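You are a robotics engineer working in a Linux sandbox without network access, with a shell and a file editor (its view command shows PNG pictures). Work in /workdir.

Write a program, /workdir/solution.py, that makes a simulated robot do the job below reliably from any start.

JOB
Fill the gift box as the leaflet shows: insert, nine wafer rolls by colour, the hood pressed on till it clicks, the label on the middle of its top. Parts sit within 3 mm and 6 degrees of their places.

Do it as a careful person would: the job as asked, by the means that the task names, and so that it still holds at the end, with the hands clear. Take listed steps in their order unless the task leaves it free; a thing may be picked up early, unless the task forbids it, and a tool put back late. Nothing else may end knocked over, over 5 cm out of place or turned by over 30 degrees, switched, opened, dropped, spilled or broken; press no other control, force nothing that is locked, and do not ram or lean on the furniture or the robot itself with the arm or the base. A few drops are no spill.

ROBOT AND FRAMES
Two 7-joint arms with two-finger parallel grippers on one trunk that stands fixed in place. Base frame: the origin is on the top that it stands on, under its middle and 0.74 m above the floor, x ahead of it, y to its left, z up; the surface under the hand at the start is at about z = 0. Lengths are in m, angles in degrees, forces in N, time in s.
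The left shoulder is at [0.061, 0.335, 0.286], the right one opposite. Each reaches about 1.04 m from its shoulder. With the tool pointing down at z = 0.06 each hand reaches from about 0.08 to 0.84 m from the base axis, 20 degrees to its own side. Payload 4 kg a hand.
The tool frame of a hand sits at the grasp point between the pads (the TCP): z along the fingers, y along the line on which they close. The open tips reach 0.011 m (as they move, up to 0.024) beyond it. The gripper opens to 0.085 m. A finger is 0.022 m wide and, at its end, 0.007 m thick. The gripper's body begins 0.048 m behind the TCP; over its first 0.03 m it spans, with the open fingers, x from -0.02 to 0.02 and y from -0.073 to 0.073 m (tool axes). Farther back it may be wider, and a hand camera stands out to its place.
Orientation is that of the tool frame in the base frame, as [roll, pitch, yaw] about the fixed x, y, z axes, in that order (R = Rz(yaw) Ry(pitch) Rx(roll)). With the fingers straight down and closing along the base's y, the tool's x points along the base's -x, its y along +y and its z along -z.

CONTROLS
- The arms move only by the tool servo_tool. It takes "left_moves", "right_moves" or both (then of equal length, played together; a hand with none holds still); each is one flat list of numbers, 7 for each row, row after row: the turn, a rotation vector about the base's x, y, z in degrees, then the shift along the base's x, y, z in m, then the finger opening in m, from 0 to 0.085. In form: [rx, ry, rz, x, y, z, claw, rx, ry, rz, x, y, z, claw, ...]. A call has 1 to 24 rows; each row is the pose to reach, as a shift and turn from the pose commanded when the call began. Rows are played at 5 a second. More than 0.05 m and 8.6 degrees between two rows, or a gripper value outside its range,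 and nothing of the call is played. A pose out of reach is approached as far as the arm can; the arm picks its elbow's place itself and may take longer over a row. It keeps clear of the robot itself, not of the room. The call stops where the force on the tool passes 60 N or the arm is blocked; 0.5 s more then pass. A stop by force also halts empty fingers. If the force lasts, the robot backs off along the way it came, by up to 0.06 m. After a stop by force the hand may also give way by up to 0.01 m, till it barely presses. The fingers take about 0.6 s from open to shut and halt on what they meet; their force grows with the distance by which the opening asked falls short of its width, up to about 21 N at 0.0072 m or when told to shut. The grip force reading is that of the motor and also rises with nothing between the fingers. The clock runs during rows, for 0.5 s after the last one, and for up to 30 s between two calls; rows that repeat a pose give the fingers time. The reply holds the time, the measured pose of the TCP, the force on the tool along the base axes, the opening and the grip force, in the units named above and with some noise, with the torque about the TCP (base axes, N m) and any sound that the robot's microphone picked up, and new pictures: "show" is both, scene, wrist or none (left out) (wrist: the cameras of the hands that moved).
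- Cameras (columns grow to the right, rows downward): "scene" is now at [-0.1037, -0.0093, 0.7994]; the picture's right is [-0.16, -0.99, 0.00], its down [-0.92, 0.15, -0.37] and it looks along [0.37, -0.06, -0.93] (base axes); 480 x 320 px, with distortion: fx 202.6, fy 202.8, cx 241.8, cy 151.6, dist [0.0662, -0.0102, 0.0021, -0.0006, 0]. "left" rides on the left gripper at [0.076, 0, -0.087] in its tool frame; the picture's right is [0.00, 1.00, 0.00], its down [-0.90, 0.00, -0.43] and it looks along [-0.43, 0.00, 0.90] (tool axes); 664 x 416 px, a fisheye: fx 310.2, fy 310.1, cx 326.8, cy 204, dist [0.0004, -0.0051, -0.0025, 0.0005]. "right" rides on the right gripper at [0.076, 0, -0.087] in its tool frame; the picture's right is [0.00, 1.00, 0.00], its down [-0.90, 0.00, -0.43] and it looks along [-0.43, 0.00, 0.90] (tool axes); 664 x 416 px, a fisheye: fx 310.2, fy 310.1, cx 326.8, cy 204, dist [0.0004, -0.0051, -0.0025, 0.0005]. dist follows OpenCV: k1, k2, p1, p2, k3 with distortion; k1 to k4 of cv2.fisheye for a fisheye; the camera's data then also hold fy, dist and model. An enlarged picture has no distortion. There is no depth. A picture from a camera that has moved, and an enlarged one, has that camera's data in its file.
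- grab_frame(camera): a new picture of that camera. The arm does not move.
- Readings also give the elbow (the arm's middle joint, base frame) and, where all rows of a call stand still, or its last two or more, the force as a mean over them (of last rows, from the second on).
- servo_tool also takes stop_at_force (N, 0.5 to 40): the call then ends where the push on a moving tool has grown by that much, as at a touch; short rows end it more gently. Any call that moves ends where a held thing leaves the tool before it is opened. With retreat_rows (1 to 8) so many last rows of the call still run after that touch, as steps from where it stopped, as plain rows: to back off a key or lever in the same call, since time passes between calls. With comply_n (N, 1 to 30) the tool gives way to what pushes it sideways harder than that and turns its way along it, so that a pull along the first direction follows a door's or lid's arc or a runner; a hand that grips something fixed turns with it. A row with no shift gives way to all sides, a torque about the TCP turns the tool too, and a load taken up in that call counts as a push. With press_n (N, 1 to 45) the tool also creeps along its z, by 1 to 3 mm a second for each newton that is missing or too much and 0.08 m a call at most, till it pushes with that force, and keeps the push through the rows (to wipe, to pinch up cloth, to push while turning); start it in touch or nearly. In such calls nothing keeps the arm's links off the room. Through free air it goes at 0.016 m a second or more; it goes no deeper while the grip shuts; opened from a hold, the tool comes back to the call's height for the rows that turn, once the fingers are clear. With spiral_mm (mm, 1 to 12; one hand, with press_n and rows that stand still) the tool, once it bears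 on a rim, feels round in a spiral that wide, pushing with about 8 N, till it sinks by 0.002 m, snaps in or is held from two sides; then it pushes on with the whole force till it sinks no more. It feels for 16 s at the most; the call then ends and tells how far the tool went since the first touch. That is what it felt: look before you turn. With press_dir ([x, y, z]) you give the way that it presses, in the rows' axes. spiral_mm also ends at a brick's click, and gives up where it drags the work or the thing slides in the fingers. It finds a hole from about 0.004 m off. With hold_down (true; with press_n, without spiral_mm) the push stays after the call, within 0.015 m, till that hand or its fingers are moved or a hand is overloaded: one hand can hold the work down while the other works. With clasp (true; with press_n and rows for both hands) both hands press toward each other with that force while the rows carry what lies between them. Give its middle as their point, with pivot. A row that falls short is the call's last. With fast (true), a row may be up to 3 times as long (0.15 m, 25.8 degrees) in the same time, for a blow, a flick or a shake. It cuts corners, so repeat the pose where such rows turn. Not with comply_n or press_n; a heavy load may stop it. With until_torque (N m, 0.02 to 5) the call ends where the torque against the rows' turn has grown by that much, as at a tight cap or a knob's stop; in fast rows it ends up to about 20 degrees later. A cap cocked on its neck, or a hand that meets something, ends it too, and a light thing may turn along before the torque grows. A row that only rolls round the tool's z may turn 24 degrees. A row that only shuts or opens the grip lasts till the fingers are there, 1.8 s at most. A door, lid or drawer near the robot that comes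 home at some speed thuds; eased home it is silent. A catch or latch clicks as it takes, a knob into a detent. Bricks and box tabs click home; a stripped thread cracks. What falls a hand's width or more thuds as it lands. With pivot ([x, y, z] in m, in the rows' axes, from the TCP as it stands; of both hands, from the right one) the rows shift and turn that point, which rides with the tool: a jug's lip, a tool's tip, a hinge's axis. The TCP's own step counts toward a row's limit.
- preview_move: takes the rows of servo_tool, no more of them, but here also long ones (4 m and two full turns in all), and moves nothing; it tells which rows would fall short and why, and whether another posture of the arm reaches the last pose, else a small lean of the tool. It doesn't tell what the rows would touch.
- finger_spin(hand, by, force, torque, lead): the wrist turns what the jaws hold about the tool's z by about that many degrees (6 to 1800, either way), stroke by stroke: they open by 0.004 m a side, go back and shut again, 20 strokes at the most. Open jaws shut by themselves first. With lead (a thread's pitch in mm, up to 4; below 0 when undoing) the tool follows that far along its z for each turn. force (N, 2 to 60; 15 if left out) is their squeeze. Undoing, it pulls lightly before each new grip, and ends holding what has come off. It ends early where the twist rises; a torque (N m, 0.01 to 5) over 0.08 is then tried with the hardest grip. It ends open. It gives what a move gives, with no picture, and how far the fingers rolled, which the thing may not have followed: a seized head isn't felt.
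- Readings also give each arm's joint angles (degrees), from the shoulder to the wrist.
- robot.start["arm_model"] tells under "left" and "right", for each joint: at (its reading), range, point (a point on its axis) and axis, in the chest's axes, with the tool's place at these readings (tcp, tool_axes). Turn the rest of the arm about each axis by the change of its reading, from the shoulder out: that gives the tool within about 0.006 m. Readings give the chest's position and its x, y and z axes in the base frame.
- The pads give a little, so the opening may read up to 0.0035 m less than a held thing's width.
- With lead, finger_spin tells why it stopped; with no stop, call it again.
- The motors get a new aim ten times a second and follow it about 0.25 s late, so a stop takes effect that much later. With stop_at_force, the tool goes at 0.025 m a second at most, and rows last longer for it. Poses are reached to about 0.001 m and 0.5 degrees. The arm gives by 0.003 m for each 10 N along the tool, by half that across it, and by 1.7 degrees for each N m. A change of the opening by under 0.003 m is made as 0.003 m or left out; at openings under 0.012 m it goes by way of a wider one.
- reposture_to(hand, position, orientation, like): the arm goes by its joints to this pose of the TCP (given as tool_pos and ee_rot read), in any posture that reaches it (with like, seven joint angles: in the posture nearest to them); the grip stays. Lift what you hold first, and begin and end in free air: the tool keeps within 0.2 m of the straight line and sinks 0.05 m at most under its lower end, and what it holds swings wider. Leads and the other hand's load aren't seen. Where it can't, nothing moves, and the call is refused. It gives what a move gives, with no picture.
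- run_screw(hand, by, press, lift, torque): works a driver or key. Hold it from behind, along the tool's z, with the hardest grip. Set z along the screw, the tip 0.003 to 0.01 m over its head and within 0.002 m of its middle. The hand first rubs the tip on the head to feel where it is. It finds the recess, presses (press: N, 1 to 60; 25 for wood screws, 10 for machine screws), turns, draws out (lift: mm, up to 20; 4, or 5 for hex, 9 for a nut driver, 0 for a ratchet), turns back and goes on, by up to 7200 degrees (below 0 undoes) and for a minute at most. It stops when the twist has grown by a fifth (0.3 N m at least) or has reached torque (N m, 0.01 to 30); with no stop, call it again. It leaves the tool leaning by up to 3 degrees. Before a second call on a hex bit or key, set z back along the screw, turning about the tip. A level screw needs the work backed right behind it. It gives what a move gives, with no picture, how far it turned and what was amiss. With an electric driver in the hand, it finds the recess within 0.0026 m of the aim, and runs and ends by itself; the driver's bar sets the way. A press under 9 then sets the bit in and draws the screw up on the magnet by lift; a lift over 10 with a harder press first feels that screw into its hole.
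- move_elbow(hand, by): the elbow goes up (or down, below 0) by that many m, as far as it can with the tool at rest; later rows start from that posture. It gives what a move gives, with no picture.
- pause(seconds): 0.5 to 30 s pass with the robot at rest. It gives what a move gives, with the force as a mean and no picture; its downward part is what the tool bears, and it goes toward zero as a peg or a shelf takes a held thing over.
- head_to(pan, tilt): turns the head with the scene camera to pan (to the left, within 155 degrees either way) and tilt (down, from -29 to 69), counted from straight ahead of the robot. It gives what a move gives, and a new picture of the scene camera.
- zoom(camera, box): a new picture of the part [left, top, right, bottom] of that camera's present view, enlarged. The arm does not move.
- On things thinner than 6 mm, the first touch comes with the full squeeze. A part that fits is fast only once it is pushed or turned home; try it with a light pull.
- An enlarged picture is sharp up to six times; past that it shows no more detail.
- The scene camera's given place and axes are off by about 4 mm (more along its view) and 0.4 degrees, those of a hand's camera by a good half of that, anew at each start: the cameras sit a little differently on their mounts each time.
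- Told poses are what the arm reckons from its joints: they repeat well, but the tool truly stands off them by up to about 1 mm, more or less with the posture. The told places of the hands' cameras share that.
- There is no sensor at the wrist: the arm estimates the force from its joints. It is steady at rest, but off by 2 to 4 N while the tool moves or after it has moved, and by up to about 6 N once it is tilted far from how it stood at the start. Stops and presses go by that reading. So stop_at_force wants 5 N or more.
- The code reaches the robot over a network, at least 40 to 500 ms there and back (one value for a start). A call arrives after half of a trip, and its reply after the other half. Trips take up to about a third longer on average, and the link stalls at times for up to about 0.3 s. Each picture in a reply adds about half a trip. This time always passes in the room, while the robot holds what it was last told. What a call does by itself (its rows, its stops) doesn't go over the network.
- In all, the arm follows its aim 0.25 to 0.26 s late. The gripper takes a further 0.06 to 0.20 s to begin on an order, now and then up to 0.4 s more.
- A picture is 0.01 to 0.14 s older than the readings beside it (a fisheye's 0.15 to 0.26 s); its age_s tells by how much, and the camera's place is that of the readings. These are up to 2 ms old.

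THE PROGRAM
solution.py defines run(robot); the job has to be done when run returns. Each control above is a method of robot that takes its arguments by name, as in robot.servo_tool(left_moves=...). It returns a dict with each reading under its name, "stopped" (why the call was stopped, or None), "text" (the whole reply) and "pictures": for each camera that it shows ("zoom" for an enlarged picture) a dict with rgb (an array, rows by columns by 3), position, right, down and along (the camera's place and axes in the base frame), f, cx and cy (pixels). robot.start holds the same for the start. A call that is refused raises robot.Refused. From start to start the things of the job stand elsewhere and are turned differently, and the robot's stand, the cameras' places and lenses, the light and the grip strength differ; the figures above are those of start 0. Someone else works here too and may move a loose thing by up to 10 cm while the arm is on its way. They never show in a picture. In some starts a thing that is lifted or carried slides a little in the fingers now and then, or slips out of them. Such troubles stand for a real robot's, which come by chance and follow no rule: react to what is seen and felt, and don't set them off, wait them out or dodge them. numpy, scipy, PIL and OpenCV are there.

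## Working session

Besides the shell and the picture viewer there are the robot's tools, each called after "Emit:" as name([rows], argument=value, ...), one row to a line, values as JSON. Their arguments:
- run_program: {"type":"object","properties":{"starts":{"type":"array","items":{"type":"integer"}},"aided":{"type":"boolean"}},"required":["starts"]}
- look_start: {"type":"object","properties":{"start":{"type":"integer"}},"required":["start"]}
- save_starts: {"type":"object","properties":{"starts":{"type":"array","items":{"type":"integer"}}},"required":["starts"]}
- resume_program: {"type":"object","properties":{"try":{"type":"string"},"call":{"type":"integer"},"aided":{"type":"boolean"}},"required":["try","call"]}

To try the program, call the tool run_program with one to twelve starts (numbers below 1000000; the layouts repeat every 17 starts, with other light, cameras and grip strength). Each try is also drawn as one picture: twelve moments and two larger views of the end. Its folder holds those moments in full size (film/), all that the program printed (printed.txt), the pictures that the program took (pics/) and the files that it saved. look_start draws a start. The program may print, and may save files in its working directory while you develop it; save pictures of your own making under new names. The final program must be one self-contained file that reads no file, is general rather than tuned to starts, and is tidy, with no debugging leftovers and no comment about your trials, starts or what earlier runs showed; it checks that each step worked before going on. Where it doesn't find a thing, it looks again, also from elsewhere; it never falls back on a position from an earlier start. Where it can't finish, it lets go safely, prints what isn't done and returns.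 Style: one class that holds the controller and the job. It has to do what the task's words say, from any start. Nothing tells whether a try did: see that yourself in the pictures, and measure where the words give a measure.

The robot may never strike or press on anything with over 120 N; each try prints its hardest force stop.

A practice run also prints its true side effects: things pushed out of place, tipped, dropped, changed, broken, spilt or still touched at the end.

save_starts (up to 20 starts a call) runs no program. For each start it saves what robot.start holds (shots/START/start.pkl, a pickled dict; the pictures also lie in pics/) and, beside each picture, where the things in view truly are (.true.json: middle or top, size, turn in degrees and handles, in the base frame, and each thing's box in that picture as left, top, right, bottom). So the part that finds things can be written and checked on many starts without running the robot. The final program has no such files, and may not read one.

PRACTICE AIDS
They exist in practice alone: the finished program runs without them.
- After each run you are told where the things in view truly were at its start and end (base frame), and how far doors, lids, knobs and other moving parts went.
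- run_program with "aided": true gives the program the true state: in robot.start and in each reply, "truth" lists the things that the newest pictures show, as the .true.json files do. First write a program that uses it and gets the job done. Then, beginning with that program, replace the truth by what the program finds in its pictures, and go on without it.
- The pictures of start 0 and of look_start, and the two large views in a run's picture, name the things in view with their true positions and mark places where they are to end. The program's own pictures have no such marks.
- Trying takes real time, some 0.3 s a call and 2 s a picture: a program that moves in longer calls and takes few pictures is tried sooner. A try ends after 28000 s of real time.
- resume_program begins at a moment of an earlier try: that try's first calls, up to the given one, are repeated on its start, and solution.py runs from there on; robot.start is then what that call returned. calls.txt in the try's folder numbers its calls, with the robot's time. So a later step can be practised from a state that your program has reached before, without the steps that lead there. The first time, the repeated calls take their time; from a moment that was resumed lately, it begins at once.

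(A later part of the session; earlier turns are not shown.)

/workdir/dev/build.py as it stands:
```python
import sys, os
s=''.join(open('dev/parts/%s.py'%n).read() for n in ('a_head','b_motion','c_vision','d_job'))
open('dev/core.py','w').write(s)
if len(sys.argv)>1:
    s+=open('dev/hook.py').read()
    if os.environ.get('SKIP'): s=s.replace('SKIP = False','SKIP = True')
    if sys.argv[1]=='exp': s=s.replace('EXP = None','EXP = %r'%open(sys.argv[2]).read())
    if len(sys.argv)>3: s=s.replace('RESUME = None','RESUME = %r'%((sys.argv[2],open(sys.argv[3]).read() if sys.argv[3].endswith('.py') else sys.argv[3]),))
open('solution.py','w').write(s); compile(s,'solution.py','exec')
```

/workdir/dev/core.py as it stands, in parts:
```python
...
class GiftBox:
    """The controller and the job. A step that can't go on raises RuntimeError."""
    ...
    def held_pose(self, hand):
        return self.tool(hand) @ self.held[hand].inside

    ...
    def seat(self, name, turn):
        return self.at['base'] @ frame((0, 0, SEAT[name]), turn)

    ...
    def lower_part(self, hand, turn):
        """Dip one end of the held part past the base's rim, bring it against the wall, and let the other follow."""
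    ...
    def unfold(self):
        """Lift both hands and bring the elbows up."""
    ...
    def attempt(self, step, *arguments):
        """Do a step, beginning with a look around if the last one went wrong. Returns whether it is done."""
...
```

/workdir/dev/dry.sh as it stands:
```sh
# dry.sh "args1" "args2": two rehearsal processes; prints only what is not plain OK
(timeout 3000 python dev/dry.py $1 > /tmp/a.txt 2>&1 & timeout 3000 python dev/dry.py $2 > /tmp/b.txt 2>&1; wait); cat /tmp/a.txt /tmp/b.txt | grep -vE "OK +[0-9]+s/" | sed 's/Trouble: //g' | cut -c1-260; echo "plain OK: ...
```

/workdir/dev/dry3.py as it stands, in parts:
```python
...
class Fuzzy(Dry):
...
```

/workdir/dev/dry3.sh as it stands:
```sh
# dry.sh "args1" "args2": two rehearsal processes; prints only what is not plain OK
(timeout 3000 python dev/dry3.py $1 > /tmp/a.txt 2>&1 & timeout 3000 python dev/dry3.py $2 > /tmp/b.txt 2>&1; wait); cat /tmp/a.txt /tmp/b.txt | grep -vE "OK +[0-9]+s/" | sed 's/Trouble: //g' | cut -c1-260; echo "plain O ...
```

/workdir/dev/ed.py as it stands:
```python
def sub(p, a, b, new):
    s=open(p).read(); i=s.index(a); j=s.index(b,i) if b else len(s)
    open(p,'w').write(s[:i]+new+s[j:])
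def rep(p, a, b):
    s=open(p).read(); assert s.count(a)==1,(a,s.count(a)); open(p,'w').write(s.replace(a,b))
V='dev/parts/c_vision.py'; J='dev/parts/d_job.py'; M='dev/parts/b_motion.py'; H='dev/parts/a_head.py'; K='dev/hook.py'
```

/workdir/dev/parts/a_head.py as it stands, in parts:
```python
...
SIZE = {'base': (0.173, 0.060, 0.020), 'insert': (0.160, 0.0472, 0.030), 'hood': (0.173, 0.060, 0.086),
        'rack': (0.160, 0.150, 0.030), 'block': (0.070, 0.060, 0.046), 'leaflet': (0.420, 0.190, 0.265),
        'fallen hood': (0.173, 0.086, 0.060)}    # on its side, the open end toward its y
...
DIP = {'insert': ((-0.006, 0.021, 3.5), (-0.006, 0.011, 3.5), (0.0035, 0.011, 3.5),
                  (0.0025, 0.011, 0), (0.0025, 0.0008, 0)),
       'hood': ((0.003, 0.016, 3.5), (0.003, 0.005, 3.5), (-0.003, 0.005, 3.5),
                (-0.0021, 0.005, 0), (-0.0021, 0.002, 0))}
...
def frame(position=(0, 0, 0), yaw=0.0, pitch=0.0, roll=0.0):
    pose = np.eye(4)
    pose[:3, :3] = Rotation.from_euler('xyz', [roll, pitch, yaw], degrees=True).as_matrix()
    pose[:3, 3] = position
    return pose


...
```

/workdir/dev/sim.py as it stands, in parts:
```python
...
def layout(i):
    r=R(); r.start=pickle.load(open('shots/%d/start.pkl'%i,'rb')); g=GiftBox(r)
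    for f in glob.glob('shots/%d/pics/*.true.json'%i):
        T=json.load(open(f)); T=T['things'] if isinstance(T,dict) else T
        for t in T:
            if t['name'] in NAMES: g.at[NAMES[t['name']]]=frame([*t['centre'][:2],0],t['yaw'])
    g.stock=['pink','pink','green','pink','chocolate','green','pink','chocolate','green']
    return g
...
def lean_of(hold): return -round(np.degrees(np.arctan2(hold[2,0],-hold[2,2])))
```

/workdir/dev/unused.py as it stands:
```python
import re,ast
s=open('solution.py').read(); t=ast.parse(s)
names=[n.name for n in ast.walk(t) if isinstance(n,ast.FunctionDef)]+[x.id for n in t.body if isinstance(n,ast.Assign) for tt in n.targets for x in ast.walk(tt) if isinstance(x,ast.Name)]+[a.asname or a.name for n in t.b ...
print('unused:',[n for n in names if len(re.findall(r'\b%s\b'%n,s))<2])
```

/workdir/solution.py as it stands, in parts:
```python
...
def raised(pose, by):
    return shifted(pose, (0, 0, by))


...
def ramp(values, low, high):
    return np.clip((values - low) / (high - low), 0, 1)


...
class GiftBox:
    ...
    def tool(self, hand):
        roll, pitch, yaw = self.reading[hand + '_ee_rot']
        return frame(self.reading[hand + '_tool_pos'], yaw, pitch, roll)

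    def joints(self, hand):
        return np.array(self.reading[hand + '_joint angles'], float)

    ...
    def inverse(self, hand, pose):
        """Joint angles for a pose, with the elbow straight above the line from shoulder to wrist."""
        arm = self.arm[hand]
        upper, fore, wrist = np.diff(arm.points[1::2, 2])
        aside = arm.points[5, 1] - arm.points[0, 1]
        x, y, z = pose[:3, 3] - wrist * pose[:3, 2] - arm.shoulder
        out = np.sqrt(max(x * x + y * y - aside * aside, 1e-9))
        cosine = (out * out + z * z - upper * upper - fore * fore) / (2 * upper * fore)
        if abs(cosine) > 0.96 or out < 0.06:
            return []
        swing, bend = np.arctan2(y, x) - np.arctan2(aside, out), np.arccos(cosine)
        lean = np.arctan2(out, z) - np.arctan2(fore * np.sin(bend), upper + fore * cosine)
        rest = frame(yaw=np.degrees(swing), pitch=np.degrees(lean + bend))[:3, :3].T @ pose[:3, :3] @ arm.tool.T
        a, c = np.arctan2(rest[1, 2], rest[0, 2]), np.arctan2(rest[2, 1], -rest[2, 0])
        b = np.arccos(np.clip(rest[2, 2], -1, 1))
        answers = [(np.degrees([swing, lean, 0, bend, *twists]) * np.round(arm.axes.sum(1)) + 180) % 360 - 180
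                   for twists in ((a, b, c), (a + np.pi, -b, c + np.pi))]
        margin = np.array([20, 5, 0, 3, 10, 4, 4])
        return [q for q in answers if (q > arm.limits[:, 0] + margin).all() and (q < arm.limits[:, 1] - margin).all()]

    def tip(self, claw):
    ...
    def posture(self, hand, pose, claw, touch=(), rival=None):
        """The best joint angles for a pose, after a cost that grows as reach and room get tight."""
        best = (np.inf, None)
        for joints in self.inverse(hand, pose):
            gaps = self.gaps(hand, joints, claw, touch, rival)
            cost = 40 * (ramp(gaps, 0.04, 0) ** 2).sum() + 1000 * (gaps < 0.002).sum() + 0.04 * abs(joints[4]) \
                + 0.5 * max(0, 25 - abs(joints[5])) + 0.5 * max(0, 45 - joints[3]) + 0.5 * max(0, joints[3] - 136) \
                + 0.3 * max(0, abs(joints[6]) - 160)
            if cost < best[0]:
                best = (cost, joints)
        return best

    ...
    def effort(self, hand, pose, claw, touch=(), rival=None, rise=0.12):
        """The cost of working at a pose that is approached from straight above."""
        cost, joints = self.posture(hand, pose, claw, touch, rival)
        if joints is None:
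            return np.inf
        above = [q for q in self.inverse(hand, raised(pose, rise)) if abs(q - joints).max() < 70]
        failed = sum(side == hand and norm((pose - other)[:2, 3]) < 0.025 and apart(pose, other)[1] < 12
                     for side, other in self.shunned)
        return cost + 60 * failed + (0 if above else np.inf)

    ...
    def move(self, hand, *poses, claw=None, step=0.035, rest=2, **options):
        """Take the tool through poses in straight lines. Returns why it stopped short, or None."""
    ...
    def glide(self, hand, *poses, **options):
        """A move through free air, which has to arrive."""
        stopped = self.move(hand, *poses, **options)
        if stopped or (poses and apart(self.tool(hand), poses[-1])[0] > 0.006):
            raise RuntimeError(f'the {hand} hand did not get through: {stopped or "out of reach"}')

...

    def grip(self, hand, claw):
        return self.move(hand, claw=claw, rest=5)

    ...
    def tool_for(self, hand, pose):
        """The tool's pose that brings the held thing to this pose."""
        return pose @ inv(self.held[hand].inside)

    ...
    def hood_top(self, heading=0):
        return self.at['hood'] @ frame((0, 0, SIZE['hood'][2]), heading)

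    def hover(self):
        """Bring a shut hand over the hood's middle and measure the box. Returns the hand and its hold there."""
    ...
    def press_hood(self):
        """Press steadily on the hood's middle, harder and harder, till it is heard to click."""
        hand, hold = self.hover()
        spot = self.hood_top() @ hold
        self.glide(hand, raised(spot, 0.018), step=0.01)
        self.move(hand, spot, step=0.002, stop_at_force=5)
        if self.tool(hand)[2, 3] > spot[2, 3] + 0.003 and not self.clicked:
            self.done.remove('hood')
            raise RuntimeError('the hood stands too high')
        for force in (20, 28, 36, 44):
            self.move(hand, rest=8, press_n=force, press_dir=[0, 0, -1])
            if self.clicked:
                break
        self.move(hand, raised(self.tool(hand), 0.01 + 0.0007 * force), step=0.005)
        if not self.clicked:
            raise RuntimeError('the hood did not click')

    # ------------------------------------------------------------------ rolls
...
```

```bash
cd /workdir; cat > /tmp/ed6.py <<'E'
exec(open('dev/ed.py').read())
rep(M,"""        margin = np.array([20, 5, 0, 3, 10, 4, 4])
        return [q for q in answers if (q > arm.limits[:, 0] + margin).all() and (q < arm.limits[:, 1] - margin).all()]
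""",'''        return [q for q in answers if self.leeway(hand, q) > -2]

    def leeway(self, hand, joints):
        """The degrees that the joints have to spare, after the margins that a plan keeps to their limits."""
        low, high = self.arm[hand].limits.T
        return (np.minimum(joints - low, high - joints) - (20, 5, 0, 3, 10, 4, 4)).min()
''')
rep(M,"""                + 0.3 * max(0, abs(joints[6]) - 160)
""","""                + 0.3 * max(0, abs(joints[6]) - 160) + 1000 * (self.leeway(hand, joints) < 0)
""")
rep(M,"""        above = [q for q in self.inverse(hand, raised(pose, rise)) if abs(q - joints).max() < 70]
""","""        above = any(abs(q - joints).max() < 70 and self.leeway(hand, q) > 0
                    for q in self.inverse(hand, raised(pose, rise)))
""")
sub(J,'''        """Press steadily on the hood's middle, harder and harder, till it is heard to click."""''',"        for force in (20, 28, 36, 44):",'''        """Press steadily on the hood's middle, harder and harder, till it is heard to click.

        The force reading may jump in free air, so a touch that comes too early has to recur.
        """
        hand, hold = self.hover()
        spot = self.hood_top() @ hold
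        self.glide(hand, raised(spot, 0.018), step=0.01)
        for _ in range(3):
            self.move(hand, spot, step=0.002, stop_at_force=5)
            if self.tool(hand)[2, 3] < spot[2, 3] + 0.003 or self.clicked:
                break
            self.move(hand, raised(self.tool(hand), 0.003))
        else:
            self.done.remove('hood')
            raise RuntimeError('the hood stands too high')
''')
E
python /tmp/ed6.py; python dev/build.py; awk 'length>120' solution.py; grep -n "self.inverse(\|self.posture(" dev/parts/*.py | cut -c1-190; grep -n "stop_at_force" dev/parts/*.py | cut -c1-190
```

```text
dev/parts/b_motion.py:154:        for joints in self.inverse(hand, pose):
dev/parts/b_motion.py:170:        cost, joints = self.posture(hand, pose, claw, touch, rival)
dev/parts/b_motion.py:174:                    for q in self.inverse(hand, raised(pose, rise)))
dev/parts/b_motion.py:270:            answers = self.inverse(hand, place)
dev/parts/b_motion.py:309:        joints = self.posture(hand, pose, claw, touch)[1]
dev/parts/b_motion.py:322:        return self.arm_balls(hand, self.inverse(hand, frame(*PARK[hand]) @ DOWN)[0], OPEN)
dev/parts/d_job.py:293:        joints = self.posture(hand, self.aloft(hand, pose, OPEN), OPEN, (), rival)[1]
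dev/parts/d_job.py:524:                    wrist = self.posture(hand, goal @ hold, 0.02, ('filling',), rival)[1][6]
dev/parts/d_job.py:527:                            swing = min(abs(q[6] - wrist) for q in self.inverse(hand, top @ frame(yaw=yaw) @ hold))
dev/parts/d_job.py:692:                balls = self.arm_balls(hand, self.posture(hand, pose, 0.006, touch, self.parked(presser))[1], 0.006)
dev/parts/d_job.py:715:        costs, joints = zip(*[self.posture(hand, pose @ hold, SIZE['block'][0], ('block',), rival) for pose in poses])
dev/parts/d_job.py:728:                return max(self.posture(hand, pose, 0.016, ('block',), rival)[0] for pose in way), back
dev/parts/d_job.py:752:                        effort, joints = self.posture(holder, spot @ hold, width, ('block',), self.parked(hand))
dev/parts/d_job.py:238:        if self.move(hand, self.at[name] @ hold, step=0.005, stop_at_force=10):
dev/parts/d_job.py:274:        self.move(hand, self.tool_for(hand, raised(spot, 0.0015)), step=0.005, stop_at_force=7)
dev/parts/d_job.py:367:        self.move(hand, *way, step=step, stop_at_force=7)
dev/parts/d_job.py:445:        self.glide(hand, raised(start, 0.002), step=0.005, stop_at_force=10)
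dev/parts/d_job.py:486:            self.move(hand, spot, step=0.002, stop_at_force=5)
dev/parts/d_job.py:636:            stopped = self.move(hand, foot_at(-0.002, True), foot_at(-0.008), step=0.0015, stop_at_force=6)
dev/parts/d_job.py:638:                self.move(hand, foot_at(ROLL_SHOWS - ROLL_LENGTH + 0.004), step=0.003, stop_at_force=6)
dev/parts/d_job.py:805:            if self.move(hand, grasp, step=0.005, stop_at_force=10):
dev/parts/d_job.py:877:        self.move(hand, raised(laid, 0.008), raised(laid, -0.002), step=0.002, stop_at_force=5)
```

```bash
cd /workdir; cat > /tmp/ed7.py <<'E'
exec(open('dev/ed.py').read())
rep(M,"    def grip(self, hand, claw):",'''    def sink(self, hand, pose, **options):
        """Feel the way down to within 3 mm of a pose. Returns whether the hand got there.

        The force reading may jump in free air, so a touch that comes too early has to recur.
        """
        for _ in range(3):
            self.move(hand, pose, **options)
            if self.tool(hand)[2, 3] < pose[2, 3] + 0.003:
                return True
            self.move(hand, raised(self.tool(hand), 0.003))
        return False

    def grip(self, hand, claw):''')
sub(J,'''        """Press steadily on the hood's middle, harder and harder, till it is heard to click.''',"        for force in (20, 28, 36, 44):",'''        """Press steadily on the hood's middle, harder and harder, till it is heard to click."""
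        hand, hold = self.hover()
        spot = self.hood_top() @ hold
        self.glide(hand, raised(spot, 0.018), step=0.01)
        if not self.sink(hand, spot, step=0.002, stop_at_force=5) and not self.clicked:
            self.done.remove('hood')
            raise RuntimeError('the hood stands too high')
''')
rep(J,"self.move(hand, self.tool_for(hand, raised(spot, 0.0015)), step=0.005, stop_at_force=7)","self.sink(hand, self.tool_for(hand, raised(spot, 0.0015)), step=0.005, stop_at_force=7)")
E
python /tmp/ed7.py; python dev/build.py; awk 'length>120' solution.py; time timeout 570 bash dev/dry3.sh "$(for i in $(seq 0 16); do echo -n "$i:1 "; done) 7:2 13:9" "$(for i in $(seq 0 16); do echo -n "$i:5 "; done) 7:3 13:17"
```

```text
7:1 [8. 2.] [ 2. -3.] OK  {'jump right lower_part', 'jump right place_insert'}  663s/18s
7:2 [-7.  2.] [ 0. -2.] OK  {'jump right lower_part', 'jump right place_insert'}  666s/18s
7:5 [-15.  -6.] [-3. -0.] OK  {'jump right lower_part', 'jump right place_insert'}  674s/19s
7:3 [-3.  1.] [3. 0.] OK  {'jump right lower_part', 'jump right place_insert'}  675s/18s
plain OK: 34 of 38
real	8m59.049s
user	16m20.158s
sys	0m0.439s
```

```bash
cd /workdir; cat > /tmp/c.py <<'E'
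import os; os.environ['SHORT']='1'
import sys; args=sys.argv[1:]; sys.argv=sys.argv[:1]
exec(open('dev/dry3.py').read())
def lp(s,hand,turn):
    name=s.held[hand].name; end = frame((SIZE[name][0] / 2, 0, 0))
    way = [s.seat(name, turn) @ end @ frame((along, 0, height), pitch=tilt) @ inv(end) for along, height, tilt in DIP[name]]
    print(name,hand,'lean',lean_of(inv(s.held_pose(hand))@s.tool(hand)),s.joints(hand))
    for p in way: print('   ',s.inverse(hand,s.tool_for(hand,p)))
    return GiftBox.lower_part(s,hand,turn)
Fuzzy.lower_part=lp
for a in args:
    i,_,seed=a.partition(':'); i=int(i); g0=layout(i); g=Fuzzy(g0.robot); g.world=g0.at; g.t=0; g.notes=set(); g.hits={}; g.true={}
    g.rng=np.random.default_rng(int(seed)*17+i); g.exact={}; g.common=g.rng.normal(0,(.006,.006,0)); g.own={n:g.rng.normal(0,(.0035,.002,0))*(n!='base') for n in g.world}
    g.unfold(); g.attempt(g.calibrate,'left'); g.attempt(g.calibrate,'right'); print(a); g.attempt(g.place_insert)
E
python /tmp/c.py 7:1 7:4 | cut -c1-200; grep -n "^DIP" -A3 dev/parts/a_head.py; grep -c . runs/099_start2047/calls.txt; for r in runs/0[45]*_start{7,24,41,58}; do [ -f $r/log.txt ] && grep -m1 "< plan_part" $r/log.txt; done
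```

```text
7:1
insert right lean -15 [ 63.299   7.878   0.    131.02   -2.752  26.174   7.015]
    [array([ 63.508,  23.843,   0.   , 135.798,  -5.756,   8.935,  10.092])]
    [array([ 63.508,  25.697,   0.   , 136.329,  -7.829,   6.566,  12.184])]
    [array([ 63.656,  26.281,   0.   , 134.665,  -6.514,   7.632,  10.717])]
    [array([  63.296,   26.981,    0.   ,  139.038, -128.709,    1.556,  133.267]), array([ 63.296,  26.981,   0.   , 139.038,  51.291,  -1.556, -46.733])]
    [array([  63.296,   29.057,    0.   ,  139.477, -160.793,    3.693,  165.378]), array([ 63.296,  29.057,   0.   , 139.477,  19.207,  -3.693, -14.622])]
7:4
insert right lean 22 [65.405 33.208  0.    92.541  1.003 76.23   2.171]
    [array([ 65.302,  40.019,   0.   , 100.313,   1.01 ,  58.151,   2.029])]
    [array([ 65.302,  41.095,   0.   , 100.644,   1.026,  56.743,   2.   ])]
    [array([ 65.246,  40.289,   0.   , 102.602,   1.061,  55.591,   2.015])]
    [array([65.368, 43.402,  0.   , 98.47 ,  1.139, 60.11 ,  1.876])]
    [array([65.368, 44.517,  0.   , 98.708,  1.155, 58.756,  1.844])]
37:DIP = {'insert': ((-0.006, 0.021, 3.5), (-0.006, 0.011, 3.5), (0.0035, 0.011, 3.5),
38-                  (0.0025, 0.011, 0), (0.0025, 0.0008, 0)),
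39-       'hood': ((0.003, 0.016, 3.5), (0.003, 0.005, 3.5), (-0.003, 0.005, 3.5),
40-                (-0.0021, 0.005, 0), (-0.0021, 0.002, 0))}
461
< plan_part ['right', '[-17.5 0.0 41.9|180.0 -15.0 -0.0]', 0]
< plan_part ['right', '[-8.0 0.0 42.3|180.0 22.0 180.0]', 180]
```

```bash
cd /workdir; cat > /tmp/ed8.py <<'E'
exec(open('dev/ed.py').read())
sub(M,"            cost = 40 * (ramp(gaps, 0.04, 0) ** 2).sum()","            if cost < best[0]:",'''            _, _, _, elbow, twist, wrist, roll = abs(joints)
            cost = 40 * (ramp(gaps, 0.04, 0) ** 2).sum() + 1000 * (gaps < 0.002).sum() \\
                + 0.5 * max(0, 45 - elbow, elbow - 136) + 0.5 * max(0, 25 - wrist) + 3 * max(0, 10 - wrist) \\
                + 0.04 * twist + 0.3 * max(0, roll - 160) + 1000 * (self.leeway(hand, joints) < 0)
''')
E
python /tmp/ed8.py; python dev/build.py; awk 'length>120' solution.py; python dev/unused.py; time timeout 570 bash dev/dry3.sh "$(for i in 0 1 2 3 4 5 6 7 8; do echo -n "$i:6 "; done) 7:1 7:2" "$(for i in 9 10 11 12 13 14 15 16; do echo -n "$i:6 "; done) 7:3 7:5 13:1"
```

```text
unused: ['__init__']
plain OK: 22 of 22
real	5m17.232s
user	9m35.097s
sys	0m0.256s
```

```bash
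cd /workdir; python dev/build.py; cp solution.py dev/clean_104.py
```

```text
(no output)
```

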